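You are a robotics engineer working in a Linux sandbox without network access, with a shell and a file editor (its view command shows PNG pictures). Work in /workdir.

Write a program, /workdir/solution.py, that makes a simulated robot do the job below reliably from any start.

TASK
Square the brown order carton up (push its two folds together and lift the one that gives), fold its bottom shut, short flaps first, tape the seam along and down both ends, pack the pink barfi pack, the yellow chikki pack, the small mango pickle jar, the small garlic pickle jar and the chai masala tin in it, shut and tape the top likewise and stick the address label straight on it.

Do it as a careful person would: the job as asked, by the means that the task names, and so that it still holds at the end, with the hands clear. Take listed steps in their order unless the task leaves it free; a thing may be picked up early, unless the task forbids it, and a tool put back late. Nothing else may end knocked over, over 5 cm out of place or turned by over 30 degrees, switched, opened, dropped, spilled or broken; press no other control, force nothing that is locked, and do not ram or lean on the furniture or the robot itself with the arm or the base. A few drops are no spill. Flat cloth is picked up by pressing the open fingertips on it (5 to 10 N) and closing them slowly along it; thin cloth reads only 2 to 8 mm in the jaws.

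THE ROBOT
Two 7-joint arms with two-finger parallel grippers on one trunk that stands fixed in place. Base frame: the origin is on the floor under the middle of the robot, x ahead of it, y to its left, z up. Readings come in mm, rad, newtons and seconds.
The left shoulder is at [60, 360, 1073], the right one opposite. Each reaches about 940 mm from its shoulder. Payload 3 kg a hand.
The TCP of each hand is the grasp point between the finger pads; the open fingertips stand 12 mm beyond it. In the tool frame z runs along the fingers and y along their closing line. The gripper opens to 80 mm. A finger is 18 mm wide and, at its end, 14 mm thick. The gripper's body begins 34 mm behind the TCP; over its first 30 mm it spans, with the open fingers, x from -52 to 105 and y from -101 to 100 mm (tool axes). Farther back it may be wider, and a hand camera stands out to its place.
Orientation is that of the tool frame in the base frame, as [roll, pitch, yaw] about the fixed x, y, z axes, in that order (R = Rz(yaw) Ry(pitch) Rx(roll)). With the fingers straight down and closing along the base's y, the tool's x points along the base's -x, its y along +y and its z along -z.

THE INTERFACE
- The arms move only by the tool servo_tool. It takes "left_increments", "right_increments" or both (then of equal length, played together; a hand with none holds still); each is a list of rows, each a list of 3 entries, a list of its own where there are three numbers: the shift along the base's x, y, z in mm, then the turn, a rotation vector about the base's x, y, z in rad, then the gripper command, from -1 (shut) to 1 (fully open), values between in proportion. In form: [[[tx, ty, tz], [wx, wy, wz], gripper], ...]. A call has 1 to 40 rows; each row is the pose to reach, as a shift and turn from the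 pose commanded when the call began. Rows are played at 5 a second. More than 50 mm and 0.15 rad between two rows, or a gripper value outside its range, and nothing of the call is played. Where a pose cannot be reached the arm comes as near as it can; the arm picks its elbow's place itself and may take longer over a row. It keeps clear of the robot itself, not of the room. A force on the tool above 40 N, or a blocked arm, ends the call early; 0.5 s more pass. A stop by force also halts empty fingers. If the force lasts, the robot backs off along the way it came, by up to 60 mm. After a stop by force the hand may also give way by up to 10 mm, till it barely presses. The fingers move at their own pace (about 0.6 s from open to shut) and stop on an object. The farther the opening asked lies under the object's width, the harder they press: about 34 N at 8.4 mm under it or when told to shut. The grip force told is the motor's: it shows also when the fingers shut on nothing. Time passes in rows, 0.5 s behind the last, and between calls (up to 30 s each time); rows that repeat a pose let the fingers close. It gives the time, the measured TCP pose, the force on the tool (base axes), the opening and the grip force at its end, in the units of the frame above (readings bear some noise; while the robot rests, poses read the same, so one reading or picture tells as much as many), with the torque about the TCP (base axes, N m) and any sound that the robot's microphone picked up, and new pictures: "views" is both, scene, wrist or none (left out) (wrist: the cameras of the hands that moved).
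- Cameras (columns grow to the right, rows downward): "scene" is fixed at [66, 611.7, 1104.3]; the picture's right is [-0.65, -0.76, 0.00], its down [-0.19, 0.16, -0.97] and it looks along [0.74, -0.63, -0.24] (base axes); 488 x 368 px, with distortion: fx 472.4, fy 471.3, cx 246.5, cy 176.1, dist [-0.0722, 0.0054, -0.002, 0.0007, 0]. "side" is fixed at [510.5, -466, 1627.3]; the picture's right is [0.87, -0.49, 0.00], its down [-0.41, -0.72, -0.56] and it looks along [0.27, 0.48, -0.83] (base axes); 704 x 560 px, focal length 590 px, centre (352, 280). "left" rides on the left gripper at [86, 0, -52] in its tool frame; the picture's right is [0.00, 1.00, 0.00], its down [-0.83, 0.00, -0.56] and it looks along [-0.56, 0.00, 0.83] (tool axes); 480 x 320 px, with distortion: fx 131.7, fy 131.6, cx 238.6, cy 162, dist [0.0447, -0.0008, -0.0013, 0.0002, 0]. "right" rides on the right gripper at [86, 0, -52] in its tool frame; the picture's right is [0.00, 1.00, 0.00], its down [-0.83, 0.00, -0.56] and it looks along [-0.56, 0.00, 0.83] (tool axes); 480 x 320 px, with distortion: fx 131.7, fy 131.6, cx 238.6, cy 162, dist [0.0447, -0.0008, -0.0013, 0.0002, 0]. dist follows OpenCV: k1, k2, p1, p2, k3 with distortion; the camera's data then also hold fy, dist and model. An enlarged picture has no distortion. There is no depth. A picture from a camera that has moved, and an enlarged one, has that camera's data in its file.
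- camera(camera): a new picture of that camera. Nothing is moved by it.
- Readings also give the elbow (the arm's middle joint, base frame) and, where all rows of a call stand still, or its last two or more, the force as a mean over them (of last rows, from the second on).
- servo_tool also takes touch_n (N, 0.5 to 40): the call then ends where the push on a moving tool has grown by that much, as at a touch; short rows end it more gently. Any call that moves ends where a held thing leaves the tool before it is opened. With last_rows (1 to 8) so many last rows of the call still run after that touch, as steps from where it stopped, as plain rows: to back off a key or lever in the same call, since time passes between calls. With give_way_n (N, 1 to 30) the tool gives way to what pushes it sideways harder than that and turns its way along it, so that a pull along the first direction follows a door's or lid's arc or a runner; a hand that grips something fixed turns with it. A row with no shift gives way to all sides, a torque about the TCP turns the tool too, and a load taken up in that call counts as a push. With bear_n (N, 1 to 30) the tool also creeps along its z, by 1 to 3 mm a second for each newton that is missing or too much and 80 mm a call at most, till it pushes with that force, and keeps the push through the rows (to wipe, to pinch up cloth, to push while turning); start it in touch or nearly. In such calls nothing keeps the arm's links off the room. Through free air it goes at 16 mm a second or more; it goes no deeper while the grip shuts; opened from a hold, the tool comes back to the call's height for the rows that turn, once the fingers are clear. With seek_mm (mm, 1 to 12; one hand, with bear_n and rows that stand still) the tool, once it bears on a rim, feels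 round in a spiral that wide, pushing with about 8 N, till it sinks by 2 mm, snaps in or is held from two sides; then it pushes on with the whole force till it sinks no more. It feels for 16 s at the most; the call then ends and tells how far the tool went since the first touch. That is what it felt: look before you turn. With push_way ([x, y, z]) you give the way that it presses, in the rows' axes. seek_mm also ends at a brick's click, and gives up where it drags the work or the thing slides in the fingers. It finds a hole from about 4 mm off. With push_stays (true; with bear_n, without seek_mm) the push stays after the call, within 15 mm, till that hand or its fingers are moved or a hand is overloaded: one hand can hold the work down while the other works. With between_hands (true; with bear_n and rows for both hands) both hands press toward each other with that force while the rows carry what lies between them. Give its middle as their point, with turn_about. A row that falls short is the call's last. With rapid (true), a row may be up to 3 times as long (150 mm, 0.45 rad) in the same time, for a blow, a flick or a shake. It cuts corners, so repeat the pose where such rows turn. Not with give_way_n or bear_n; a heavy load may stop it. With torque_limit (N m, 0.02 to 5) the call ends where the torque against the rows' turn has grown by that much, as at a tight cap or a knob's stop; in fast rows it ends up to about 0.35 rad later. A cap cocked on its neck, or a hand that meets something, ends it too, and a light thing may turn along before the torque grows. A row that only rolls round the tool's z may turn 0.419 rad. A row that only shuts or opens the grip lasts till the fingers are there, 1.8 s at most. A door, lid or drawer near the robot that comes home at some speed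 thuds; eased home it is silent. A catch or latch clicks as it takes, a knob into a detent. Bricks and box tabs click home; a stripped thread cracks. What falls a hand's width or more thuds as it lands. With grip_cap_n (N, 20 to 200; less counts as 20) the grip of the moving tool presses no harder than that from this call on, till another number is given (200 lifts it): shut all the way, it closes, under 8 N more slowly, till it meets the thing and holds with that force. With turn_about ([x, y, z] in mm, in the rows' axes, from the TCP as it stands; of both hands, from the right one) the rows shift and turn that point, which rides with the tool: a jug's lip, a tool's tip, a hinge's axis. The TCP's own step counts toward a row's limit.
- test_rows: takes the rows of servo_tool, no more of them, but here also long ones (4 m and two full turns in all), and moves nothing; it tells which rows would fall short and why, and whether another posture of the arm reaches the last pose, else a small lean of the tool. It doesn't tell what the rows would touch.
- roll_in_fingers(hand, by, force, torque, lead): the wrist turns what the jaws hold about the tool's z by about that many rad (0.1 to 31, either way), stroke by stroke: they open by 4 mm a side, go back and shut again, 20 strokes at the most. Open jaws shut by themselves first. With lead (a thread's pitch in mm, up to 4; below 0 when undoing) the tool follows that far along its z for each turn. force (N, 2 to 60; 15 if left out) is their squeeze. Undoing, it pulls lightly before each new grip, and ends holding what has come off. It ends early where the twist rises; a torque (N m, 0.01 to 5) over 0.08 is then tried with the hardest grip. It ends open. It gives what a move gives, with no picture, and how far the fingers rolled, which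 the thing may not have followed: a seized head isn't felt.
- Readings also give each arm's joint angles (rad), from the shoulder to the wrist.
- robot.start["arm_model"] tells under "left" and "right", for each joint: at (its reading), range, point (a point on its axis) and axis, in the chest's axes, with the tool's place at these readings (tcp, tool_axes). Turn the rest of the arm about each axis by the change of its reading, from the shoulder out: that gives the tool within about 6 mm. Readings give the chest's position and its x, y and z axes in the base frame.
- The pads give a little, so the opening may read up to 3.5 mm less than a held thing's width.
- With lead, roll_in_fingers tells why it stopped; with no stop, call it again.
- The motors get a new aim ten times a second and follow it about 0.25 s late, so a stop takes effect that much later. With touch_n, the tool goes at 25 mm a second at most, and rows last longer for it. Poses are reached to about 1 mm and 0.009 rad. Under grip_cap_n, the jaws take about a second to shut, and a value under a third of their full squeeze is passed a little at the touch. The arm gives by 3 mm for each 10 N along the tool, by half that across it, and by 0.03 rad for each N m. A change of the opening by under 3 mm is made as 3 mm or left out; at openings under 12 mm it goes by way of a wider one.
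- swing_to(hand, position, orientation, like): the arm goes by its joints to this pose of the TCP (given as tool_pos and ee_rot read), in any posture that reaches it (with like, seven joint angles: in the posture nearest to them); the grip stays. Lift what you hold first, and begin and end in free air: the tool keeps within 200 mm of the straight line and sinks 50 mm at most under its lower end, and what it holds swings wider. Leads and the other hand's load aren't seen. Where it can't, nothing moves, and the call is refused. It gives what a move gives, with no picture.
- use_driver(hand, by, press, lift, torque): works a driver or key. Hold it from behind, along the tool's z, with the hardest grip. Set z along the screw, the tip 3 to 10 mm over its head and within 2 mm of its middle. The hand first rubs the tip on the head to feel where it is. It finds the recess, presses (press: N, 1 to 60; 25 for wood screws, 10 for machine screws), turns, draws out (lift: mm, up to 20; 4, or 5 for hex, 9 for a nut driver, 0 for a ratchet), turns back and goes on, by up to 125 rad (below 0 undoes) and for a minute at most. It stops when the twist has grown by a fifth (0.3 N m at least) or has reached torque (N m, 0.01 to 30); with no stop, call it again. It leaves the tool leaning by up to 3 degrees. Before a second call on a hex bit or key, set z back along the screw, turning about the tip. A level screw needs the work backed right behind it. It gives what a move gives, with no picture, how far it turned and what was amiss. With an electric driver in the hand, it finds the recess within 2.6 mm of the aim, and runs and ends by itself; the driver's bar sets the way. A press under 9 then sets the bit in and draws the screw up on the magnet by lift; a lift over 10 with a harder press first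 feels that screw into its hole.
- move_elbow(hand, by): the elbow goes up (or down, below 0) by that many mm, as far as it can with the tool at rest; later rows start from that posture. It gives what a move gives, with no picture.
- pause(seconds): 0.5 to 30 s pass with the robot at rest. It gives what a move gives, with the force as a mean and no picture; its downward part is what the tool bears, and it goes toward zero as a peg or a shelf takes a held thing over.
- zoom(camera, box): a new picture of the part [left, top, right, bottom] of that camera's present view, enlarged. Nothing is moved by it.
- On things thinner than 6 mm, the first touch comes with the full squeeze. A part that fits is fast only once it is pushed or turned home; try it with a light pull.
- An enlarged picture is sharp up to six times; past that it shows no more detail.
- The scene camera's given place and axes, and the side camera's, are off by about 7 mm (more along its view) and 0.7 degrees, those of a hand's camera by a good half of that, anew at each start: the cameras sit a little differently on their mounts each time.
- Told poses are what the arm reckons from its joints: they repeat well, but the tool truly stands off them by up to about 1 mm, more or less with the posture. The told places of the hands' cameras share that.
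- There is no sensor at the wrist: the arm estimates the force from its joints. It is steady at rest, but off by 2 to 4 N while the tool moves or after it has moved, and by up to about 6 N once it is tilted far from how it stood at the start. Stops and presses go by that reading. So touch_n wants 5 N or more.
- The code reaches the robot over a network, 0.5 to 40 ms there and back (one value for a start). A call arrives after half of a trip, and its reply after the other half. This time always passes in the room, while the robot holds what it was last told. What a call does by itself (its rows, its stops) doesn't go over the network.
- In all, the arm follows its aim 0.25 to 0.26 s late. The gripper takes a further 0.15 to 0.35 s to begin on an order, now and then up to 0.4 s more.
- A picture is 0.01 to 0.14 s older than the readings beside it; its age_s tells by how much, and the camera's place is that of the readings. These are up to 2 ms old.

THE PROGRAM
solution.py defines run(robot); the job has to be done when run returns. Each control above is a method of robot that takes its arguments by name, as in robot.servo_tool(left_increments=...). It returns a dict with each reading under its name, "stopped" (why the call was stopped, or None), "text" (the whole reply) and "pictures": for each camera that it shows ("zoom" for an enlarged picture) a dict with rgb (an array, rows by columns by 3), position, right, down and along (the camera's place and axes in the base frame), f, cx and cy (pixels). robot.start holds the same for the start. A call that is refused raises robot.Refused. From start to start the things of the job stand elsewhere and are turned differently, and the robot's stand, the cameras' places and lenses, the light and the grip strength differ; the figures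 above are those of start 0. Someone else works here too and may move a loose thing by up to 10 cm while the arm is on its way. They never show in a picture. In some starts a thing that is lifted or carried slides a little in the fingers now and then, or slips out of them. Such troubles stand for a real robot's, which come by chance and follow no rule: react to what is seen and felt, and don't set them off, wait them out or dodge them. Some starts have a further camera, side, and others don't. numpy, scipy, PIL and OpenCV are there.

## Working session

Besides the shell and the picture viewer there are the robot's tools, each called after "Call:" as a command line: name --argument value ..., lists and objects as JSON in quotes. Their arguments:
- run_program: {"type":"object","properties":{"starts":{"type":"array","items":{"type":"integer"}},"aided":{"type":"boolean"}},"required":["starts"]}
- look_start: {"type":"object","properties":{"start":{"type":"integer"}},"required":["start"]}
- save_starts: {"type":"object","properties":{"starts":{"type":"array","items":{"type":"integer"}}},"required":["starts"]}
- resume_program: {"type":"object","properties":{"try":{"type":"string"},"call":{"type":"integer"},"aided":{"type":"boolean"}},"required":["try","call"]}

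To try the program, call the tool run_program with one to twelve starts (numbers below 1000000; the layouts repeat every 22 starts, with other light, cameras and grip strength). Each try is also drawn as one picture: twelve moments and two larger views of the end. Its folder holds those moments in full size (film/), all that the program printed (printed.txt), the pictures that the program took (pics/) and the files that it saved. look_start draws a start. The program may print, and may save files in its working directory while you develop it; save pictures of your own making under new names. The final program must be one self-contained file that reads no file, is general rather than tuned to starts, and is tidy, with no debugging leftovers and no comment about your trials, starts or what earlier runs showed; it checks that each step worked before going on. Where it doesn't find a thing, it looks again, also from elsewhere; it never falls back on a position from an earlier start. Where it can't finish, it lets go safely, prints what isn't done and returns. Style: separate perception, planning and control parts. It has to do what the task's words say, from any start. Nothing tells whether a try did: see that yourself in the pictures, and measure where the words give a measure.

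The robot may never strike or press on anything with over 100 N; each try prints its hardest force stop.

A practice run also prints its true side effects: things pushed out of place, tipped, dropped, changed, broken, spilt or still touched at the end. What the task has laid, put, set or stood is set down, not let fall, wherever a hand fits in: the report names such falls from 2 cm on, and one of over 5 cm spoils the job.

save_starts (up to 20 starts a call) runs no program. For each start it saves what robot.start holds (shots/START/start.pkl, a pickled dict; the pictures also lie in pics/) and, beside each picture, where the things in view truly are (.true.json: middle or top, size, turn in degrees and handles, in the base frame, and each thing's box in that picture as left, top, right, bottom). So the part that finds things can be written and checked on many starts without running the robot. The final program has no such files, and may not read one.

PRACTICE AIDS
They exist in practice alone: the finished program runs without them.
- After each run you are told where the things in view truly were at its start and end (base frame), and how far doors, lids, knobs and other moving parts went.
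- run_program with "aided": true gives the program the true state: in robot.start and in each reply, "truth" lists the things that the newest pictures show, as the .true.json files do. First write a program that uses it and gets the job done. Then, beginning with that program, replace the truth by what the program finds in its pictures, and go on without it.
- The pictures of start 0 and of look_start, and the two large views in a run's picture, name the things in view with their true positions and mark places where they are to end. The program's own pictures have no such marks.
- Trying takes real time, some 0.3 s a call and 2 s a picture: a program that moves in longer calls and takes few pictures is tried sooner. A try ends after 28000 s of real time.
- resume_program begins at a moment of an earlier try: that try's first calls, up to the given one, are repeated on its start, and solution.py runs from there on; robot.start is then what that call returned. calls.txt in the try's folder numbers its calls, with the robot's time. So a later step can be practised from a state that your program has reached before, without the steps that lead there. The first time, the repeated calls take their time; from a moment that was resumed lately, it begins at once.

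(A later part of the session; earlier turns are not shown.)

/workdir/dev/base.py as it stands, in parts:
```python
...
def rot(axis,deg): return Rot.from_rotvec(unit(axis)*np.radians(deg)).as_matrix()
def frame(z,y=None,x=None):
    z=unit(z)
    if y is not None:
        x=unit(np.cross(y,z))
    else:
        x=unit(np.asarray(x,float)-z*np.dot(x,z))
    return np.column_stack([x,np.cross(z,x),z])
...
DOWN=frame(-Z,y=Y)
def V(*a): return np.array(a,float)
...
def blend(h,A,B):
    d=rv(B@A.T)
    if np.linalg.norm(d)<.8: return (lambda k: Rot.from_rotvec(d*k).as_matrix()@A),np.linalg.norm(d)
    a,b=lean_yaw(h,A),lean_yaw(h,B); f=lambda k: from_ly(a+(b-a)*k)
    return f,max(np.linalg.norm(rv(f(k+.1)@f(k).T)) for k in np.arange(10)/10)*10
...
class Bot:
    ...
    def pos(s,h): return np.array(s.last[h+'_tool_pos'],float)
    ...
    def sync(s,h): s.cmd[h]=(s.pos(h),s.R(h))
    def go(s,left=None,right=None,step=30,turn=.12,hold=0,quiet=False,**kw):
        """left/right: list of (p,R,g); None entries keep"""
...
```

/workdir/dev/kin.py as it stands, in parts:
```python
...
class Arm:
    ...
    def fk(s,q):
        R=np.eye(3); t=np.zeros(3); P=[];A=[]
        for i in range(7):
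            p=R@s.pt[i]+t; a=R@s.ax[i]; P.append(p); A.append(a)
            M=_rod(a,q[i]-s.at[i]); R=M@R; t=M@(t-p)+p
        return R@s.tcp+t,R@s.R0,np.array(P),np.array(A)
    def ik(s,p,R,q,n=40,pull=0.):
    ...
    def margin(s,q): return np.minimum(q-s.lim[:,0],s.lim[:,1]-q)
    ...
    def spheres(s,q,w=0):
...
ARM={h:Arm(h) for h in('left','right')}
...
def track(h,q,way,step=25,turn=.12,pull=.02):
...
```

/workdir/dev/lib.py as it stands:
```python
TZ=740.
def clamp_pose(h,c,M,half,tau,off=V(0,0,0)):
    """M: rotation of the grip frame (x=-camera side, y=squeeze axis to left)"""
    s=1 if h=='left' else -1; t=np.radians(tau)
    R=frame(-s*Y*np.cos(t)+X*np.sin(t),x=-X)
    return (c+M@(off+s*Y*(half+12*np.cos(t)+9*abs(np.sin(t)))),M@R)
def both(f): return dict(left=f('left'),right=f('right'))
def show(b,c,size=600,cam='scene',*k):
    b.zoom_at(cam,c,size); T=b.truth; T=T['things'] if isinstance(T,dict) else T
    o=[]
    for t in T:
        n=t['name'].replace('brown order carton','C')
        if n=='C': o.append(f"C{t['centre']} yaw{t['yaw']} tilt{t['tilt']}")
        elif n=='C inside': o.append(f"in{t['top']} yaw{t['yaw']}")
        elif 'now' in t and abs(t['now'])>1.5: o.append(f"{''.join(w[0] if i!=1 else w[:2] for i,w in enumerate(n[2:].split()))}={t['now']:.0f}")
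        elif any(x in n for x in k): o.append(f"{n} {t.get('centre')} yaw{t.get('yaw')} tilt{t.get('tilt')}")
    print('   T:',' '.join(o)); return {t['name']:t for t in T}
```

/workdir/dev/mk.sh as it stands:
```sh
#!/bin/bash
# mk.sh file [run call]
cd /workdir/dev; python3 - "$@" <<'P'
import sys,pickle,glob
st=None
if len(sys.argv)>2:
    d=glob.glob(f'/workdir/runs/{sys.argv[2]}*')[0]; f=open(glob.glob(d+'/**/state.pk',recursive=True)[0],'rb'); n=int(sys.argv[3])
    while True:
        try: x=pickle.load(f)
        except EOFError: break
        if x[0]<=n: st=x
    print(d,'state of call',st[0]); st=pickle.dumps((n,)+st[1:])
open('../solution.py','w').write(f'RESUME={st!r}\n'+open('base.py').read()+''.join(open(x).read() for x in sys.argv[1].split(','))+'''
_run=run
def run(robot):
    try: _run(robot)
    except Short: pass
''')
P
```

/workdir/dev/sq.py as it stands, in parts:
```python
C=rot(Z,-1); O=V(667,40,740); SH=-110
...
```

Call:
resume_program --try "036_start0" --call 66 --aided true

```text
start 0: the program ran to its end; ended at 180 s after 2 calls; force stops 0; side effects: none; picture: runs/038_start0/film.png
truly, at the start (base frame, mm): brown order carton middle [666.0, 41.0, 742.0], turned -91.0 degrees; pink barfi pack middle [820.0, 323.0, 758.0], turned 4.0 degrees; brown order carton inside top [622.0, 42.0, 828.0], turned -91.0 degrees; yellow chikki pack middle [874.0, 240.0, 755.0], turned 12.0 degrees; small mango pickle jar middle [638.0, 236.0, 761.0], turned -77.0 degrees; small garlic pickle jar middle [715.0, 328.0, 761.0], turned -95.0 degrees; chai masala tin middle [759.0, 214.0, 761.0], turned -94.0 degrees; address label middle [885.0, -272.0, 815.0], turned -120.0 degrees; brown order carton back bottom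 flap middle [569.0, -127.0, 752.0], turned to 0.0 degrees (shut 90.0, open 0.0); brown order carton right bottom flap middle [572.0, -162.0, 745.0], turned to -0.0 degrees (shut 90.0, open 0.0); brown order carton back wall middle [663.0, -129.0, 752.0], turned to 178.0 degrees (shut 90.0, open 0.0); brown order carton front bottom flap middle [573.0, 43.0, 742.0], turned to 0.0 degrees (shut 90.0, open 0.0); brown order carton right wall middle [662.0, -164.0, 745.0], turned to 2.0 degrees (shut 90.0, open 0.0); brown order carton left bottom flap middle [577.0, 78.0, 749.0], turned to 0.0 degrees (shut 90.0, open 0.0); brown order carton left wall middle [667.0, 76.0, 749.0], turned to 2.0 degrees (shut 90.0, open 0.0); brown order carton back top flap middle [757.0, -131.0, 752.0], turned to 0.0 degrees (shut 90.0, open 0.0)
truly, at the end (base frame, mm): brown order carton middle [594.0, -57.0, 876.0], turned -91.0 degrees; pink barfi pack middle [820.0, 323.0, 758.0], turned 4.0 degrees; brown order carton inside top [681.0, -60.0, 921.0], turned -91.0 degrees; yellow chikki pack middle [874.0, 240.0, 755.0], turned 12.0 degrees; small mango pickle jar middle [638.0, 236.0, 761.0], turned -77.0 degrees; small garlic pickle jar middle [715.0, 328.0, 761.0], turned -95.0 degrees; chai masala tin middle [759.0, 214.0, 761.0], turned -93.0 degrees; address label middle [885.0, -272.0, 815.0], turned -120.0 degrees; brown order carton back bottom flap middle [768.0, -61.0, 970.0], turned to 0.0 degrees (shut 90.0, open 0.0); brown order carton left bottom flap middle [684.0, 62.0, 966.0], turned to 1.0 degrees (shut 90.0, open 0.0); brown order carton right bottom flap middle [678.0, -181.0, 966.0], turned to 0.1 degrees (shut 90.0, open 0.0); brown order carton back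 wall middle [768.0, -61.0, 876.0], turned to 89.7 degrees (shut 90.0, open 0.0); brown order carton front bottom flap middle [594.0, -57.0, 970.0], turned to 0.0 degrees (shut 90.0, open 0.0); brown order carton left wall middle [684.0, 63.0, 876.0], turned to 90.3 degrees (shut 90.0, open 0.0); brown order carton right wall middle [678.0, -181.0, 876.0], turned to 90.3 degrees (shut 90.0, open 0.0); brown order carton back top flap middle [768.0, -61.0, 783.0], turned to -0.8 degrees (shut 90.0, open 0.0)
truly, parts that move: brown order carton back bottom flap turns from 90 (shut) to 0 (open) degrees: 0 at the start, 0 to 0 on the way, 0 at the end; brown order carton right bottom flap turns from 90 (shut) to 0 (open) degrees: -0 at the start, -0 to 0.1 on the way, 0.1 at the end; brown order carton back wall turns from 90 (shut) to 0 (open) degrees: 178 at the start, 89.7 to 178 on the way, 89.7 at the end; brown order carton front bottom flap turns from 90 (shut) to 0 (open) degrees: 0 at the start, 0 to 0 on the way, 0 at the end; brown order carton right wall turns from 90 (shut) to 0 (open) degrees: 2 at the start, 2 to 90.3 on the way, 90.3 at the end; brown order carton left bottom flap turns from 90 (shut) to 0 (open) degrees: 0 at the start, 0 to 1 on the way, 1 at the end; brown order carton left wall turns from 90 (shut) to 0 (open) degrees: 2 at the start, 2 to 90.3 on the way, 90.3 at the end; brown order carton back top flap turns from 90 (shut) to 0 (open) degrees: 0 at the start, -0.8 to 0 on the way, -0.8 at the end
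#68 t=180 l [ 754.3   -6.5 1049.3] e[-13.4  55.   52.8] a0.5 F[ 0.1  1.3 -1.6] w32.0  left hand out of reach, approached as far as the arm can: row 8 (row 8: the arm is stretched; short by 18.0 mm and 0.0 rad)
```

```bash
cd /workdir/dev; cat > e11.py <<'P'
def run(robot):
    b=Bot(robot); b.sync('left')
    c=V(681,-59.5,923.5); C=rot(Z,-1); R=C@DOWN
    def tip(ph,r,s=1):
        t=np.radians(ph); d=V(0,-s*np.sin(t),np.cos(t)); n=V(0,s*np.cos(t),np.sin(t))
        p=V(27,s*120,0)+r*d+3.5*n+V(0,s*14*np.clip((90-ph)/5,-1,1),12)
        return (c+C@p,R,-1)
    b.go(left=[(V(700,60,1070),R,-1),(tip(0,110)[0]+V(0,6,0),),(tip(0,80)[0]+V(0,4,0),)],step=20,quiet=True)
    for W in([(0,80),(3,74),(7,68),(12,63)],[(20,58),(30,55),(45,52)],[(60,50),(75,48),(85,47)],[(95,47),(105,47),(115,47)],[(125,47),(135,47)]):
        b.go(left=[tip(*w) for w in W],step=6,hold=2); show(b,c,400)
        if b.last['stopped']: break
    p=b.cmd['left'][0]
    b.go(left=(p+V(0,0,130),),step=10,hold=2); show(b,c,400)
P
./mk.sh lib.py,p1.py,e11.py 038 68
```

```text
/workdir/runs/038_start0 state of call 68
```

Call:
resume_program --try "038_start0" --call 68 --aided true

```text
start 0: the program ran to its end; ended at 199 s after 13 calls; force stops 1, the hardest at 45 N; side effects: none; picture: runs/039_start0/film.png
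truly, at the start (base frame, mm): brown order carton middle [666.0, 41.0, 742.0], turned -91.0 degrees; pink barfi pack middle [820.0, 323.0, 758.0], turned 4.0 degrees; brown order carton inside top [622.0, 42.0, 828.0], turned -91.0 degrees; yellow chikki pack middle [874.0, 240.0, 755.0], turned 12.0 degrees; small mango pickle jar middle [638.0, 236.0, 761.0], turned -77.0 degrees; small garlic pickle jar middle [715.0, 328.0, 761.0], turned -95.0 degrees; chai masala tin middle [759.0, 214.0, 761.0], turned -94.0 degrees; address label middle [885.0, -272.0, 815.0], turned -120.0 degrees; brown order carton back bottom flap middle [569.0, -127.0, 752.0], turned to 0.0 degrees (shut 90.0, open 0.0); brown order carton right bottom flap middle [572.0, -162.0, 745.0], turned to -0.0 degrees (shut 90.0, open 0.0); brown order carton back wall middle [663.0, -129.0, 752.0], turned to 178.0 degrees (shut 90.0, open 0.0); brown order carton front bottom flap middle [573.0, 43.0, 742.0], turned to 0.0 degrees (shut 90.0, open 0.0); brown order carton right wall middle [662.0, -164.0, 745.0], turned to 2.0 degrees (shut 90.0, open 0.0); brown order carton left bottom flap middle [577.0, 78.0, 749.0], turned to 0.0 degrees (shut 90.0, open 0.0); brown order carton left wall middle [667.0, 76.0, 749.0], turned to 2.0 degrees (shut 90.0, open 0.0); brown order carton back top flap middle [757.0, -131.0, 752.0], turned to 0.0 degrees (shut 90.0, open 0.0)
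truly, at the end (base frame, mm): brown order carton middle [595.0, -104.0, 876.0], turned -95.0 degrees; pink barfi pack middle [820.0, 323.0, 758.0], turned 4.0 degrees; brown order carton inside top [681.0, -112.0, 921.0], turned -95.0 degrees; yellow chikki pack middle [874.0, 240.0, 755.0], turned 12.0 degrees; small mango pickle jar middle [638.0, 236.0, 761.0], turned -77.0 degrees; small garlic pickle jar middle [715.0, 328.0, 761.0], turned -95.0 degrees; chai masala tin middle [759.0, 214.0, 761.0], turned -93.0 degrees; address label middle [885.0, -272.0, 815.0], turned -120.0 degrees; brown order carton left bottom flap middle [687.0, -25.0, 952.0], turned to 47.7 degrees (shut 90.0, open 0.0); brown order carton right bottom flap middle [670.0, -236.0, 966.0], turned to -0.1 degrees (shut 90.0, open 0.0); brown order carton back bottom flap middle [767.0, -125.0, 970.0], turned to 0.0 degrees (shut 90.0, open 0.0); brown order carton front bottom flap middle [593.0, -104.0, 970.0], turned to -1.4 degrees (shut 90.0, open 0.0); brown order carton left wall middle [691.0, 7.0, 876.0], turned to 87.9 degrees (shut 90.0, open 0.0); brown order carton right wall middle [671.0, -236.0, 876.0], turned to 87.9 degrees (shut 90.0, open 0.0); brown order carton back wall middle [767.0, -125.0, 876.0], turned to 92.1 degrees (shut 90.0, open 0.0); brown order carton left top flap middle [691.0, 6.0, 787.0], turned to 1.0 degrees (shut 90.0, open 0.0)
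truly, parts that move: brown order carton back bottom flap turns from 90 (shut) to 0 (open) degrees: 0 at the start, 0 to 0 on the way, 0 at the end; brown order carton right bottom flap turns from 90 (shut) to 0 (open) degrees: -0 at the start, -0.1 to 0.1 on the way, -0.1 at the end; brown order carton back wall turns from 90 (shut) to 0 (open) degrees: 178 at the start, 89.7 to 178 on the way, 92.1 at the end; brown order carton front bottom flap turns from 90 (shut) to 0 (open) degrees: 0 at the start, -2.6 to 0 on the way, -1.4 at the end; brown order carton right wall turns from 90 (shut) to 0 (open) degrees: 2 at the start, 2 to 90.3 on the way, 87.9 at the end; brown order carton left bottom flap turns from 90 (shut) to 0 (open) degrees: 0 at the start, 0 to 88.5 on the way, 47.7 at the end; brown order carton left wall turns from 90 (shut) to 0 (open) degrees: 2 at the start, 2 to 90.3 on the way, 87.9 at the end; brown order carton back top flap turns from 90 (shut) to 0 (open) degrees: 0 at the start, -0.8 to 0 on the way, -0.8 at the end
#70 t=187 l [710.   64.3 998.2] e[-0.2 -0.   0.3] a0.3 F[ 1.  -1.  -0.7] w0.0  
   T: C[594.0, -65.0, 876.0] yaw-92.0 tilt90 in[681.0, -68.0, 921.0] yaw-92.0 lbof=2 lwa=87 bwa=93 rwa=87
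#72 t=189 l [709.7  39.9 975.2] e[-0.   0.2  0.5] a0.3 F[-0.4 -0.1 -0.5] w0.0  
   T: C[592.0, -91.0, 876.0] yaw-93.0 tilt90 in[679.0, -95.0, 921.0] yaw-93.0 lbof=2 lwa=85 bwa=95 rwa=85
#74 t=192 l [710.4  25.5 952.9] e[ 0.9 -2.   9.8] a1.2 F[-0.1 -1.2 13.5] w0.0  
   T: C[596.0, -83.0, 883.0] yaw-93.0 tilt90 in[683.0, -85.0, 927.0] yaw-93.0 lbof=45 lwa=85 fbof=-2 bwa=95 rwa=85
#76 t=194 l [710.8  -0.4 937.3] e[ 1.7 -2.3 18.5] a1.1 F[-0.3 -1.  26.1] w0.0  
   T: C[594.0, -105.0, 877.0] yaw-94.0 tilt90 in[680.0, -111.0, 922.0] yaw-94.0 lbof=88 lwa=88 bwa=92 fbof=-2 rwa=88
#78 t=196 l [713.3   2.9 940.1] e[ 4.1 -7.4 35.4] a1.7 F[-1.3 -1.2  4.5] w0.0 stopped in row 5 (left hand): the force on the tool passed its limit at 45 N (the readings stops so far: 1, the hardest at 45 N
   T: C[595.0, -102.0, 876.0] yaw-95.0 tilt90 in[682.0, -110.0, 921.0] yaw-95.0 lbof=78 lwa=88 bwa=92 fbof=-3 rwa=88
#80 t=199 l [ 713.2    5.6 1066. ] e[-0.1  2.7 -4.1] a0.3 F[-0.5 -0.6 -0.7] w0.0  stops so far: 1, the hardest at 45 N
   T: C[595.0, -104.0, 876.0] yaw-95.0 tilt90 in[681.0, -112.0, 921.0] yaw-95.0 lbof=48 lwa=88 rwa=88 bwa=92
```

```bash
cd /workdir; python3 dev/mont.py - 3 480
```

```text
/workdir/runs/039_start0 6
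```

View /tmp/a.png

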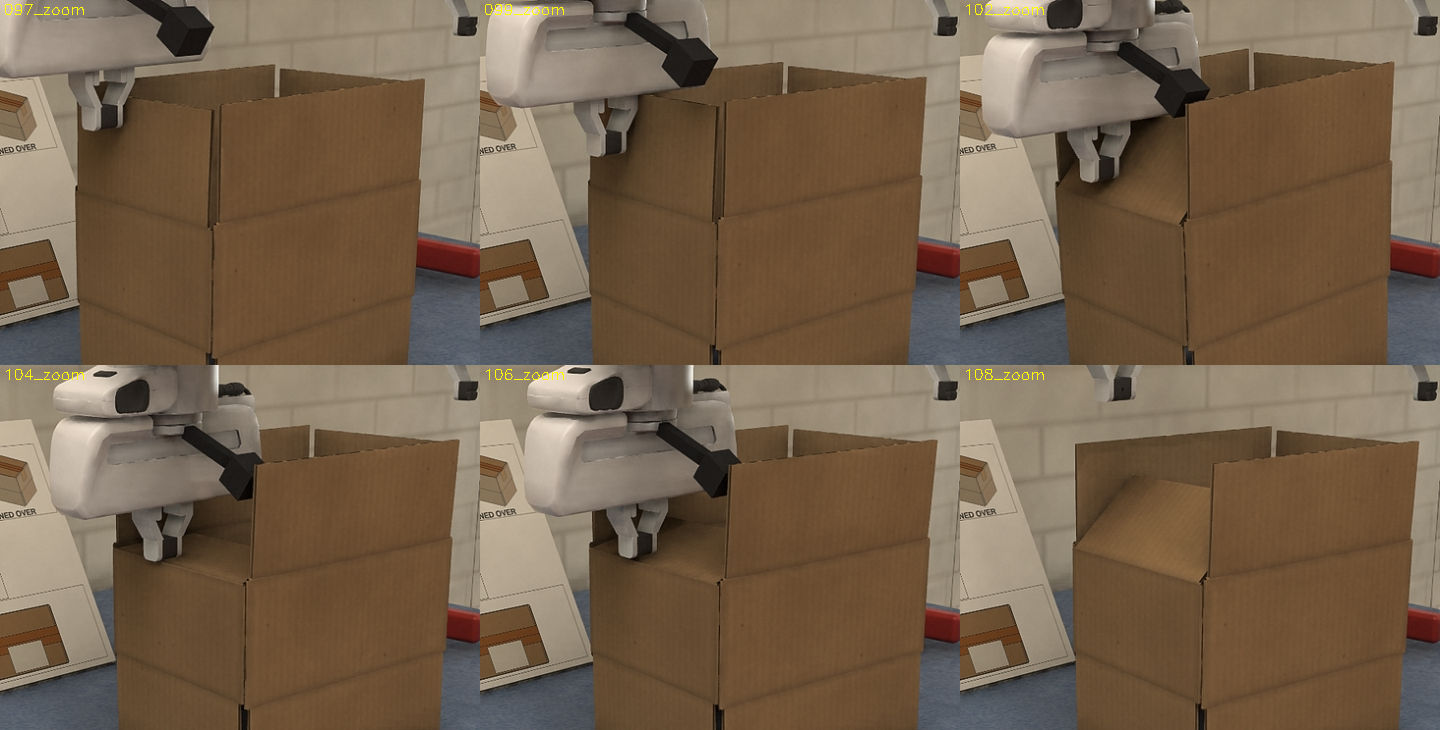

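```bash
cd /workdir/dev; cat > e11.py <<'P'
def run(robot):
    b=Bot(robot); b.sync('left')
    c=V(681,-59.5,923.5); C=rot(Z,-1); R=C@DOWN
    for h,s,top,wait in(('left',1,112,0),('right',-1,118,30)):
        b.go(**{h:[(c+C@V(27,s*121.7,150),R,-1),(c+C@V(27,s*121.7,106),)]},step=20,quiet=True)
        b.go(**{h:(c+C@V(27,s*121.7,90),)},step=2,touch_n=6); L=b.pos(h)[2]-12-c[2]; print('L',L)
        def tip(ph):
            t=np.radians(ph); pre=np.interp(ph,[0,30,70],[2.5,2.5,0]); r=86-pre
            y=120-r*np.sin(t)+3.5*np.cos(t)-1.75+np.interp(ph,[60,90],[0,6]); z=r*np.cos(t)+3.5*np.sin(t)
            if ph>90: y=42-14*0; z=3.5/np.sin(t)+(120-y-14)/np.tan(t)
            return (c+C@V(27,s*y,z+12),R,-1)
        for W in([0,5,10,20],[30,40,50,60],[70,80,90],[100,top]):
            b.go(**{h:[tip(w) for w in W]},step=6,hold=2); show(b,c,400)
            if b.last['stopped']: break
        if wait: robot.pause(seconds=wait); b.n+=1
        p=b.cmd[h][0]
        b.go(**{h:[(p+V(0,0,130),),(p+V(0,s*150,160),)]},step=20,quiet=True); show(b,c,400)
P
./mk.sh lib.py,p1.py,e11.py 038 68
```

```text
/workdir/runs/038_start0 state of call 68
```

Call:
resume_program --try "038_start0" --call 68 --aided true

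```text
start 0: the program ran to its end; ended at 251 s after 25 calls; force stops 0; side effects: none; picture: runs/040_start0/film.png
truly, at the start (base frame, mm): brown order carton middle [666.0, 41.0, 742.0], turned -91.0 degrees; pink barfi pack middle [820.0, 323.0, 758.0], turned 4.0 degrees; brown order carton inside top [622.0, 42.0, 828.0], turned -91.0 degrees; yellow chikki pack middle [874.0, 240.0, 755.0], turned 12.0 degrees; small mango pickle jar middle [638.0, 236.0, 761.0], turned -77.0 degrees; small garlic pickle jar middle [715.0, 328.0, 761.0], turned -95.0 degrees; chai masala tin middle [759.0, 214.0, 761.0], turned -94.0 degrees; address label middle [885.0, -272.0, 815.0], turned -120.0 degrees; brown order carton back bottom flap middle [569.0, -127.0, 752.0], turned to 0.0 degrees (shut 90.0, open 0.0); brown order carton right bottom flap middle [572.0, -162.0, 745.0], turned to -0.0 degrees (shut 90.0, open 0.0); brown order carton back wall middle [663.0, -129.0, 752.0], turned to 178.0 degrees (shut 90.0, open 0.0); brown order carton front bottom flap middle [573.0, 43.0, 742.0], turned to 0.0 degrees (shut 90.0, open 0.0); brown order carton right wall middle [662.0, -164.0, 745.0], turned to 2.0 degrees (shut 90.0, open 0.0); brown order carton left bottom flap middle [577.0, 78.0, 749.0], turned to 0.0 degrees (shut 90.0, open 0.0); brown order carton left wall middle [667.0, 76.0, 749.0], turned to 2.0 degrees (shut 90.0, open 0.0); brown order carton back top flap middle [757.0, -131.0, 752.0], turned to 0.0 degrees (shut 90.0, open 0.0)
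truly, at the end (base frame, mm): brown order carton middle [595.0, -57.0, 876.0], turned -90.0 degrees; pink barfi pack middle [820.0, 323.0, 758.0], turned 4.0 degrees; brown order carton inside top [682.0, -57.0, 921.0], turned -90.0 degrees; yellow chikki pack middle [874.0, 240.0, 755.0], turned 12.0 degrees; small mango pickle jar middle [638.0, 236.0, 761.0], turned -77.0 degrees; small garlic pickle jar middle [715.0, 328.0, 761.0], turned -95.0 degrees; chai masala tin middle [759.0, 214.0, 761.0], turned -93.0 degrees; address label middle [885.0, -272.0, 815.0], turned -120.0 degrees; brown order carton left bottom flap middle [681.0, 26.0, 948.0], turned to 55.5 degrees (shut 90.0, open 0.0); brown order carton right bottom flap middle [682.0, -142.0, 938.0], turned to 70.2 degrees (shut 90.0, open 0.0); brown order carton right wall middle [681.0, -182.0, 876.0], turned to 87.8 degrees (shut 90.0, open 0.0); brown order carton left wall middle [682.0, 61.0, 876.0], turned to 87.8 degrees (shut 90.0, open 0.0); brown order carton back bottom flap middle [768.0, -64.0, 970.0], turned to 0.0 degrees (shut 90.0, open 0.0); brown order carton front bottom flap middle [594.0, -57.0, 970.0], turned to -0.8 degrees (shut 90.0, open 0.0); brown order carton back wall middle [768.0, -64.0, 876.0], turned to 92.2 degrees (shut 90.0, open 0.0); brown order carton right top flap middle [681.0, -182.0, 787.0], turned to 0.1 degrees (shut 90.0, open 0.0)
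truly, parts that move: brown order carton back bottom flap turns from 90 (shut) to 0 (open) degrees: 0 at the start, 0 to 0 on the way, 0 at the end; brown order carton right bottom flap turns from 90 (shut) to 0 (open) degrees: -0 at the start, -0 to 116.6 on the way, 70.2 at the end; brown order carton back wall turns from 90 (shut) to 0 (open) degrees: 178 at the start, 89.7 to 178 on the way, 92.2 at the end; brown order carton front bottom flap turns from 90 (shut) to 0 (open) degrees: 0 at the start, -0.8 to 0 on the way, -0.8 at the end; brown order carton right wall turns from 90 (shut) to 0 (open) degrees: 2 at the start, 2 to 90.3 on the way, 87.8 at the end; brown order carton left bottom flap turns from 90 (shut) to 0 (open) degrees: 0 at the start, 0 to 108.2 on the way, 55.5 at the end; brown order carton left wall turns from 90 (shut) to 0 (open) degrees: 2 at the start, 2 to 90.3 on the way, 87.8 at the end; brown order carton back top flap turns from 90 (shut) to 0 (open) degrees: 0 at the start, -0.8 to 1.2 on the way, 0.6 at the end
#70 t=186 l [ 710.2   61.6 1021.6] e[ 0.1 -0.1  8.1] a0.3 F[ 1.1 -1.  -0.1] w0.0 stopped in row 8 (left hand): the force on the tool changed by as much as was asked; the c 
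L 86.10000000000002
#71 t=189 l [ 709.4   33.9 1018.8] e[-0.2  0.9  3.6] a0.2 F[-0.8  2.4  4.5] w0.0  
   T: C[595.0, -59.0, 876.0] yaw-91.0 tilt90 in[682.0, -61.0, 921.0] yaw-91.0 lbof=15 lwa=88 bwa=92 rwa=88
#73 t=192 l [707.8 -15.2 984.3] e[-1.  -1.3  3.1] a0.1 F[ 0.5 -1.6  4.7] w0.0  
   T: C[596.0, -59.0, 876.0] yaw-92.0 tilt90 in[683.0, -62.0, 921.0] yaw-92.0 lbof=56 lwa=88 bwa=92 rwa=88
#75 t=195 l [708.3 -21.8 940.3] e[-0.4 -0.1  1.3] a0.2 F[ 0.9 -2.2  2.2] w0.0  
   T: C[598.0, -53.0, 876.0] yaw-91.0 tilt90 in[685.0, -54.0, 921.0] yaw-91.0 lbof=88 bwa=92 lwa=88 rwa=88
#77 t=197 l [708.9 -16.3 914.3] e[0.2 1.7 0.9] a0.3 F[0.2 1.  2.2] w0.0  
   T: C[598.0, -51.0, 876.0] yaw-90.0 tilt90 in[685.0, -52.0, 921.0] yaw-90.0 lbof=108 bwa=92 lwa=88 rwa=88
   T: C[598.0, -49.0, 876.0] yaw-90.0 tilt90 in[685.0, -50.0, 921.0] yaw-90.0 lbof=56 lwa=88 rwa=88 bwa=92
#82 t=206 r [ 705.8 -180.6 1021.2] e[-0.1  1.1  7.7] a0.2 F[-1.  -1.5 -0.6] w0.0 stopped in row 8 (right hand): the force on the tool changed by as much as was asked; the  
L 85.70000000000005
#83 t=209 r [ 706.  -154.3 1017.7] e[-0.4 -1.4  2.5] a0.3 F[-1.1 -3.1  4.4] w0.0  
   T: C[598.0, -43.0, 876.0] yaw-90.0 tilt90 in[685.0, -44.0, 921.0] yaw-90.0 rbof=15 rwa=88 lbof=55 bwa=92 lwa=88
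#85 t=212 r [ 706.8 -105.   983.7] e[-0.4  1.   2.5] a0.3 F[ 1.3 -0.1  3.4] w0.0  
   T: C[597.0, -44.0, 877.0] yaw-90.0 tilt90 in[683.0, -45.0, 922.0] yaw-90.0 rbof=56 rwa=88 bwa=92 lbof=55 lwa=88
#87 t=215 r [706.2 -98.5 939.2] e[-1.1 -0.3  0.2] a0.3 F[ 0.1 -1.4  0.7] w0.0  
   T: C[595.0, -53.0, 876.0] yaw-90.0 tilt90 in[682.0, -53.0, 921.0] yaw-90.0 rbof=88 bwa=92 rwa=88 lbof=55
#89 t=217 r [ 707.  -103.3  907.1] e[-0.3 -1.3  1.7] a0.3 F[ 0.9 -3.6  3.8] w0.0  
   T: C[596.0, -52.0, 876.0] yaw-90.0 tilt90 in[683.0, -52.0, 921.0] yaw-90.0 rbof=116 bwa=92 rwa=88 lbof=79
   T: C[595.0, -57.0, 876.0] yaw-90.0 tilt90 in[682.0, -57.0, 921.0] yaw-90.0 lbof=56 rbof=70 rwa=88 lwa=88 bwa=92
```

```bash
cd /workdir/dev; cat > e11.py <<'P'
def run(robot):
    b=Bot(robot)
    c=V(682,-60,923.5); C=rot(Z,-1); R=C@DOWN; h='left'
    b.go(right=(V(620,-350,1050),),quiet=True)
    b.go(left=[(c+C@V(27,0,150),R,1),(c+C@V(27,0,70),)],step=20,quiet=True)
    b.go(left=(c+C@V(27,0,12+3.5),),step=6,hold=2); show(b,c,400)
    b.go(left=(c+C@V(27,0,12-38),),step=6,hold=2); show(b,c,400)
    robot.pause(seconds=30); b.n+=1
    b.go(left=(c+C@V(27,0,130),),step=15,hold=2,quiet=True); show(b,c,400)
    c=V(682,-57,926.5)
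    b.go(left=[(c+V(-86.7,0,130),DOWN,-1),(c+V(-86.7,0,106),)],step=20,quiet=True)
    b.go(left=(c+V(-86.7,0,90),),step=2,touch_n=6); print('L',b.pos(h)[2]-12-c[2])
    def tip(ph):
        t=np.radians(ph); pre=np.interp(ph,[0,30,70],[2.5,2.5,0]); r=86-pre
        y=85-r*np.sin(t)+3.5*np.cos(t)-1.75+np.interp(ph,[60,90],[0,6]); z=r*np.cos(t)+3.5*np.sin(t)
        return (c+V(-y,0,z+12),DOWN,-1)
    for W in([0,5,10],[15,20],[30,40],[50,60],[70,80,90]):
        b.go(**{h:[tip(w) for w in W]},step=6,hold=2); show(b,c,400)
        if b.last['stopped']: break
    b.go(left=(b.cmd[h][0]+V(0,0,130),),step=15,hold=2,quiet=True); show(b,c,400)
P
./mk.sh lib.py,p1.py,e11.py 040 93
```

```text
/workdir/runs/040_start0 state of call 92
```

Call:
resume_program --try "040_start0" --call 93 --aided true

```text
start 0: the program ran to its end; ended at 309 s after 21 calls; force stops 1, the hardest at 46 N; side effects: none; picture: runs/041_start0/film.png
truly, at the start (base frame, mm): brown order carton middle [666.0, 41.0, 742.0], turned -91.0 degrees; pink barfi pack middle [820.0, 323.0, 758.0], turned 4.0 degrees; brown order carton inside top [622.0, 42.0, 828.0], turned -91.0 degrees; yellow chikki pack middle [874.0, 240.0, 755.0], turned 12.0 degrees; small mango pickle jar middle [638.0, 236.0, 761.0], turned -77.0 degrees; small garlic pickle jar middle [715.0, 328.0, 761.0], turned -95.0 degrees; chai masala tin middle [759.0, 214.0, 761.0], turned -94.0 degrees; address label middle [885.0, -272.0, 815.0], turned -120.0 degrees; brown order carton back bottom flap middle [569.0, -127.0, 752.0], turned to 0.0 degrees (shut 90.0, open 0.0); brown order carton right bottom flap middle [572.0, -162.0, 745.0], turned to -0.0 degrees (shut 90.0, open 0.0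); brown order carton back wall middle [663.0, -129.0, 752.0], turned to 178.0 degrees (shut 90.0, open 0.0); brown order carton front bottom flap middle [573.0, 43.0, 742.0], turned to 0.0 degrees (shut 90.0, open 0.0); brown order carton right wall middle [662.0, -164.0, 745.0], turned to 2.0 degrees (shut 90.0, open 0.0); brown order carton left bottom flap middle [577.0, 78.0, 749.0], turned to 0.0 degrees (shut 90.0, open 0.0); brown order carton left wall middle [667.0, 76.0, 749.0], turned to 2.0 degrees (shut 90.0, open 0.0); brown order carton back top flap middle [757.0, -131.0, 752.0], turned to 0.0 degrees (shut 90.0, open 0.0)
truly, at the end (base frame, mm): brown order carton middle [655.0, -44.0, 876.0], turned -90.0 degrees; pink barfi pack middle [820.0, 323.0, 758.0], turned 4.0 degrees; brown order carton inside top [742.0, -44.0, 921.0], turned -90.0 degrees; yellow chikki pack middle [874.0, 240.0, 755.0], turned 12.0 degrees; small mango pickle jar middle [638.0, 236.0, 761.0], turned -77.0 degrees; small garlic pickle jar middle [715.0, 328.0, 761.0], turned -95.0 degrees; chai masala tin middle [759.0, 214.0, 761.0], turned -93.0 degrees; address label middle [885.0, -272.0, 815.0], turned -120.0 degrees; brown order carton front bottom flap middle [656.0, -44.0, 970.0], turned to 1.4 degrees (shut 90.0, open 0.0); brown order carton right bottom flap middle [742.0, -124.0, 934.0], turned to 75.3 degrees (shut 90.0, open 0.0); brown order carton left bottom flap middle [741.0, 38.0, 941.0], turned to 65.9 degrees (shut 90.0, open 0.0); brown order carton back bottom flap middle [829.0, -44.0, 970.0], turned to -0.2 degrees (shut 90.0, open 0.0); brown order carton right wall middle [742.0, -166.0, 876.0], turned to 90.0 degrees (shut 90.0, open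 0.0); brown order carton left wall middle [741.0, 78.0, 876.0], turned to 90.0 degrees (shut 90.0, open 0.0); brown order carton back wall middle [829.0, -44.0, 876.0], turned to 90.0 degrees (shut 90.0, open 0.0); brown order carton right top flap middle [742.0, -165.0, 786.0], turned to 0.6 degrees (shut 90.0, open 0.0)
truly, parts that move: brown order carton back bottom flap turns from 90 (shut) to 0 (open) degrees: 0 at the start, -0.2 to 0 on the way, -0.2 at the end; brown order carton right bottom flap turns from 90 (shut) to 0 (open) degrees: -0 at the start, -0 to 124.7 on the way, 75.3 at the end; brown order carton back wall turns from 90 (shut) to 0 (open) degrees: 178 at the start, 89.5 to 178 on the way, 90 at the end; brown order carton front bottom flap turns from 90 (shut) to 0 (open) degrees: 0 at the start, -0.8 to 7.2 on the way, 1.4 at the end; brown order carton right wall turns from 90 (shut) to 0 (open) degrees: 2 at the start, 2 to 90.5 on the way, 90 at the end; brown order carton left bottom flap turns from 90 (shut) to 0 (open) degrees: 0 at the start, 0 to 111.2 on the way, 65.9 at the end; brown order carton left wall turns from 90 (shut) to 0 (open) degrees: 2 at the start, 2 to 90.5 on the way, 90 at the end; brown order carton back top flap turns from 90 (shut) to 0 (open) degrees: 0 at the start, -0.8 to 1.2 on the way, 0.6 at the end
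#96 t=259 l [708.7 -60.3 939.9] e[-0.3  0.2  0.9] a0.3 F[-0.8 -1.4  1.1] w79.8  
   T: C[597.0, -47.0, 876.0] yaw-89.0 tilt90 in[684.0, -45.0, 921.0] yaw-89.0 rbof=88 bwa=92 lbof=88 rwa=88 lwa=88
#98 t=261 l [709.3 -61.4 899.7] e[ 0.3 -0.9  2.2] a0.4 F[ 0.1 -2.3  2.6] w79.8  
   T: C[597.0, -46.0, 876.0] yaw-89.0 tilt90 in[684.0, -45.0, 921.0] yaw-89.0 bwa=92 rbof=125 lbof=111 rwa=88 lwa=88
   T: C[596.0, -41.0, 876.0] yaw-89.0 tilt90 in[683.0, -39.0, 921.0] yaw-89.0 rbof=75 lbof=66 bwa=92 rwa=88 lwa=88
#104 t=299 l [ 595.1  -56.7 1025.5] e[-0.2  0.3  9. ] a0.1 F[-0.3  0.4 -0.6] w0.0 stopped in row 7 (left hand): the force on the tool changed by as much as was asked; the c 
L 87.0
#105 t=301 l [ 609.   -58.  1025.3] e[-0.8 -1.   4. ] a0.1 F[-3.4 -1.8  5.1] w0.0  
   T: C[603.0, -42.0, 876.0] yaw-90.0 tilt90 in[690.0, -41.0, 921.0] yaw-90.0 fbof=4 rbof=75 lbof=66 rwa=89 lwa=89 bwa=91 ftof=-2
#107 t=303 l [ 622.3  -58.4 1024.6] e[-1.7 -1.4  6.4] a0.2 F[-2.9 -1.6 10.4] w0.0  
   T: C[613.0, -42.0, 876.0] yaw-91.0 tilt90 in[700.0, -43.0, 921.0] yaw-91.0 fbof=7 rbof=75 lbof=66 rwa=90 lwa=90 bwa=90 ftof=-5
#109 t=305 l [ 648.7  -59.2 1020.9] e[-1.4 -2.2 15.7] a0.3 F[-5.  -1.1 22.6] w0.0  
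   T: C[639.0, -43.0, 873.0] yaw-91.0 tilt90 in[726.0, -44.0, 917.0] yaw-91.0 fbof=7 rbof=75 lbof=66 rwa=90 lwa=90 bwa=90 ftof=-18
#111 t=306 l [ 659.6  -61.3 1025.3] e[-11.3  -4.3  41.1] a0.9 F[-0.4 -1.6  9.3] w0.0 stopped in row 5 (left hand): the force on the tool passed its limit at 46 N (the readings stops so far: 1, the hardest at 46 N
   T: C[655.0, -45.0, 876.0] yaw-90.0 tilt90 in[742.0, -44.0, 921.0] yaw-90.0 rbof=75 lbof=66 rwa=90 lwa=90 bwa=90 ftof=-6
   T: C[655.0, -44.0, 876.0] yaw-90.0 tilt90 in[742.0, -44.0, 921.0] yaw-90.0 rbof=75 lbof=66 rwa=90 lwa=90 bwa=90
```

```bash
cd /workdir; python3 dev/mont.py - 3 400
```

```text
/workdir/runs/041_start0 9
```

View /tmp/a.png

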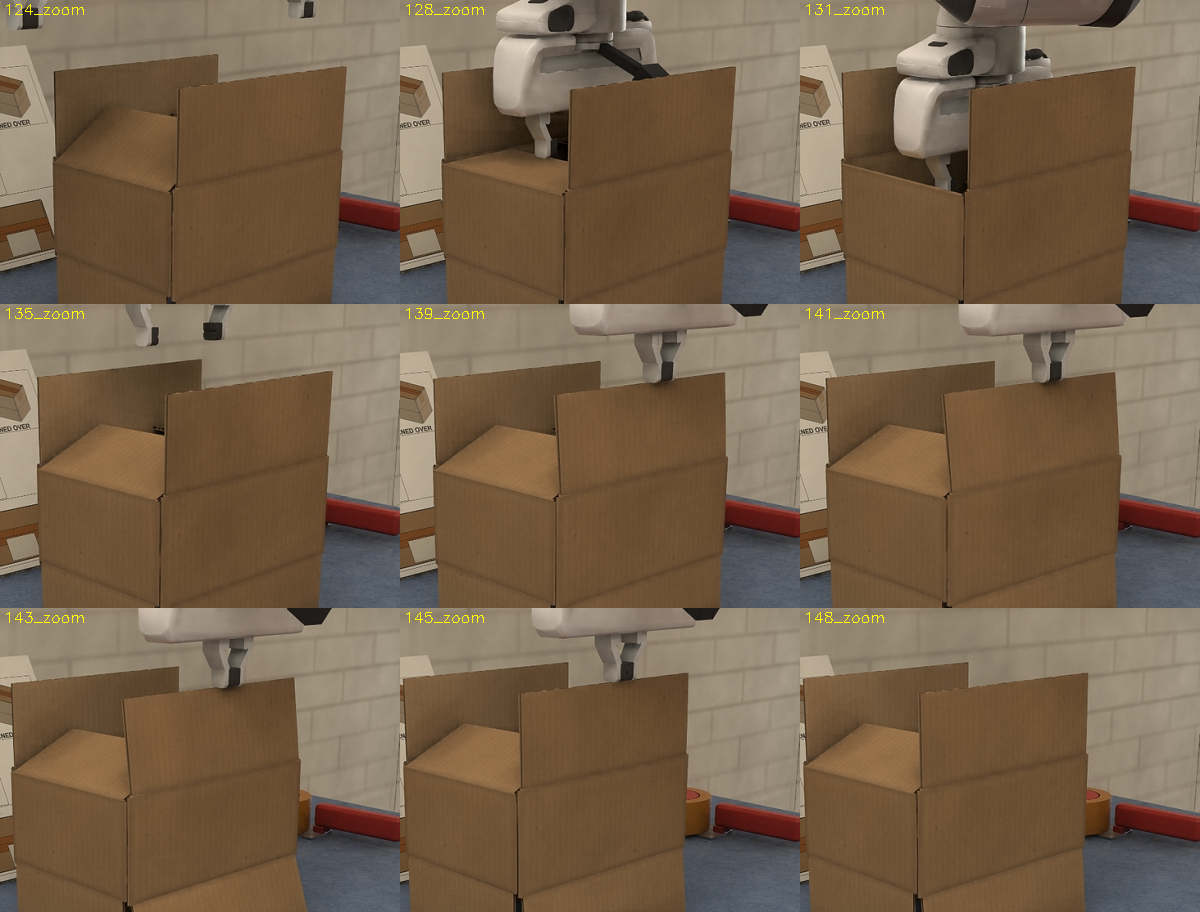

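```bash
cd /workdir/dev; cat > t4.py <<'P'
exec(open('/workdir/dev/kin.py').read())
np.set_printoptions(precision=2)
RL=rot(Z,-90)@DOWN; RR=rot(Z,90)@DOWN
def gun(c,ang):
    a=np.radians(ang); R=frame(Y,x=V(np.cos(a),0,np.sin(a))); return (np.array(c,float)-R@V(-190,-33,-2),R)
def seq(h,W,q=None,show=True):
    a=ARM[h]; q=a.at if q is None else q
    for p,R in W:
        p0,R0,_,_=a.fk(q); f,_=blend(h,R0,R)
        Q,e=track(h,q,[(p0+(p-p0)*k,f(k)) for k in np.linspace(0,1,9)[1:]]); q=Q[-1]; S,Hp=a.spheres(q,22)
        if show: print('  ',p.round(),q,'err',round(e,1),'m',a.margin(Q).min().round(2),'low',(S[:,2]-S[:,3]).min().round()-740,Hp[:,2].min().round()-740)
    return q
if __name__=='__main__':
  for h in ARM:
    for p in(V(600,-60,1000),V(690,-150,1000),V(690,30,1000),V(800,-120,940)):
        ok=[]
        for sg in(1,-1):
            q=seq(h,[(p,DOWN)],show=False); y=0
            if np.linalg.norm(ARM[h].fk(q)[0]-p)>1: break
            while abs(y)<300:
                q2,e=ARM[h].ik(p,rot(Z,y+5*sg)@DOWN,q,15,.02)
                if e>1 or ARM[h].margin(q2).min()<.02: break
                q=q2; y+=5*sg
            ok.append(y)
        print(h,p,ok)
  for top in(930,844):
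    cx,cy=680,-80; print(top)
    W=[(V(700,-300,1000),DOWN),gun((cx+140,cy,top+60),110),gun((cx+140,cy,top-60),75),gun((cx+136,cy,top-60),55),gun((cx+136,cy,top-60),40),gun((cx+136,cy,top),70),gun((cx+100,cy,top+12),90),gun((cx+50,cy,top+12),125),gun((cx-120,cy,top+12),135),gun((cx-136,cy,top),200),gun((cx-136,cy,top-60),210),gun((cx-136,cy,top-60),130)]
    seq('right',W)
P
python3 t4.py
```

```text
left [ 600.  -60. 1000.] [100, -275]
left [ 690. -150. 1000.] []
left [ 690.   30. 1000.] [115, -265]
left [ 800. -120.  940.] []
right [ 600.  -60. 1000.] [275, -110]
right [ 690. -150. 1000.] [260, -130]
right [ 690.   30. 1000.] [265, -105]
right [ 800. -120.  940.] [245, -115]
930
   [ 700. -300. 1000.] [ 0.16  0.35 -0.08  1.78  0.03  1.01  0.07] err 0.0 m 0.79 low 268.0 248.0
   [ 786.  -78. 1180.] [-0.07  0.68  0.29  1.27  1.46  1.36  0.86] err 0.0 m 1.05 low 268.0 385.0
   [ 901.  -78. 1045.] [-0.06  1.5   1.27  0.32  0.3   1.33  1.73] err 61.2 m 0.22 low 221.0 286.0
   [ 952.  -78. 1007.] [-0.04  1.47  1.23  0.32  0.32  1.35  1.97] err 152.3 m 0.11 low 230.0 303.0
   [983. -78. 967.] [-0.01  1.43  1.12  0.32  0.41  1.38  2.08] err 233.9 m 0.0 low 234.0 301.0
   [ 912.  -78. 1097.] [-0.11  1.46  1.41  0.39  0.17  1.3   1.9 ] err 62.3 m 0.01 low 242.0 331.0
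   [ 813.  -78. 1132.] [-1.35  1.73 -0.93  0.1   1.44  1.15  2.08] err 1767.0 m 0.0 low 117.0 14.0
   [ 648.  -78. 1117.] [ 2.86 -1.73 -2.86  0.1  -2.86  0.02  1.12] err 1701.0 m 0.0 low 53.0 -28.0
   [ 449.  -78. 1100.] [ 2.86 -1.73 -2.86  0.1  -2.86 -0.58  2.08] err 957.3 m 0.0 low 53.0 -41.0
   [354. -78. 896.] [ 2.86 -1.73 -2.86  0.1  -2.8  -0.58  2.08] err 797.5 m 0.0 low 57.0 -38.0
   [363. -78. 804.] [ 2.86 -1.73 -2.86  0.1  -2.71 -0.58  2.08] err 756.3 m 0.0 low 62.0 -33.0
   [ 447.  -78. 1037.] [ 2.86 -1.73 -2.86  0.1  -2.86 -0.58  2.08] err 949.8 m 0.0 low 53.0 -41.0
844
   [ 700. -300. 1000.] [ 0.16  0.35 -0.08  1.78  0.03  1.01  0.07] err 0.0 m 0.79 low 268.0 248.0
   [ 786.  -78. 1094.] [-0.09  0.78  0.32  1.32  1.44  1.35  0.72] err 0.0 m 0.95 low 268.0 299.0
   [901. -78. 959.] [-0.01  1.59  1.17  0.25  0.38  1.38  1.61] err 82.3 m 0.14 low 188.0 218.0
   [952. -78. 921.] [-0.14  1.54  1.26  0.5   0.3   1.27  1.85] err 152.3 m 0.09 low 206.0 219.0
   [983. -78. 881.] [-0.1   1.51  1.18  0.5   0.36  1.29  2.01] err 228.0 m 0.06 low 213.0 215.0
   [ 912.  -78. 1011.] [-0.16  1.64  1.55  0.48  0.01  1.24  1.84] err 48.2 m 0.05 low 198.0 222.0
   [ 813.  -78. 1046.] [-0.55  1.64  1.6   1.22 -0.08  0.91  1.57] err 0.0 m 0.08 low 200.0 254.0
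   [ 648.  -78. 1031.] [-0.99  1.62  1.51  2.05 -0.02  0.51  0.9 ] err 0.0 m 0.09 low 201.0 218.0
   [ 449.  -78. 1014.] [-1.34  1.61  1.42  2.72 -0.01  0.18  0.64] err 0.0 m 0.11 low 198.0 190.0
   [354. -78. 810.] [-1.39  1.73  0.86  2.72  0.01  0.18 -1.09] err 0.0 m 0.0 low 24.0 -30.0
   [363. -78. 718.] [-1.21  1.73  0.81  2.47  0.43  0.33 -1.7 ] err 0.0 m 0.0 low -68.0 -119.0
   [447. -78. 951.] [-1.28  1.49  1.37  2.65  0.56  0.25  0.16] err 0.0 m 0.01 low 165.0 132.0
```

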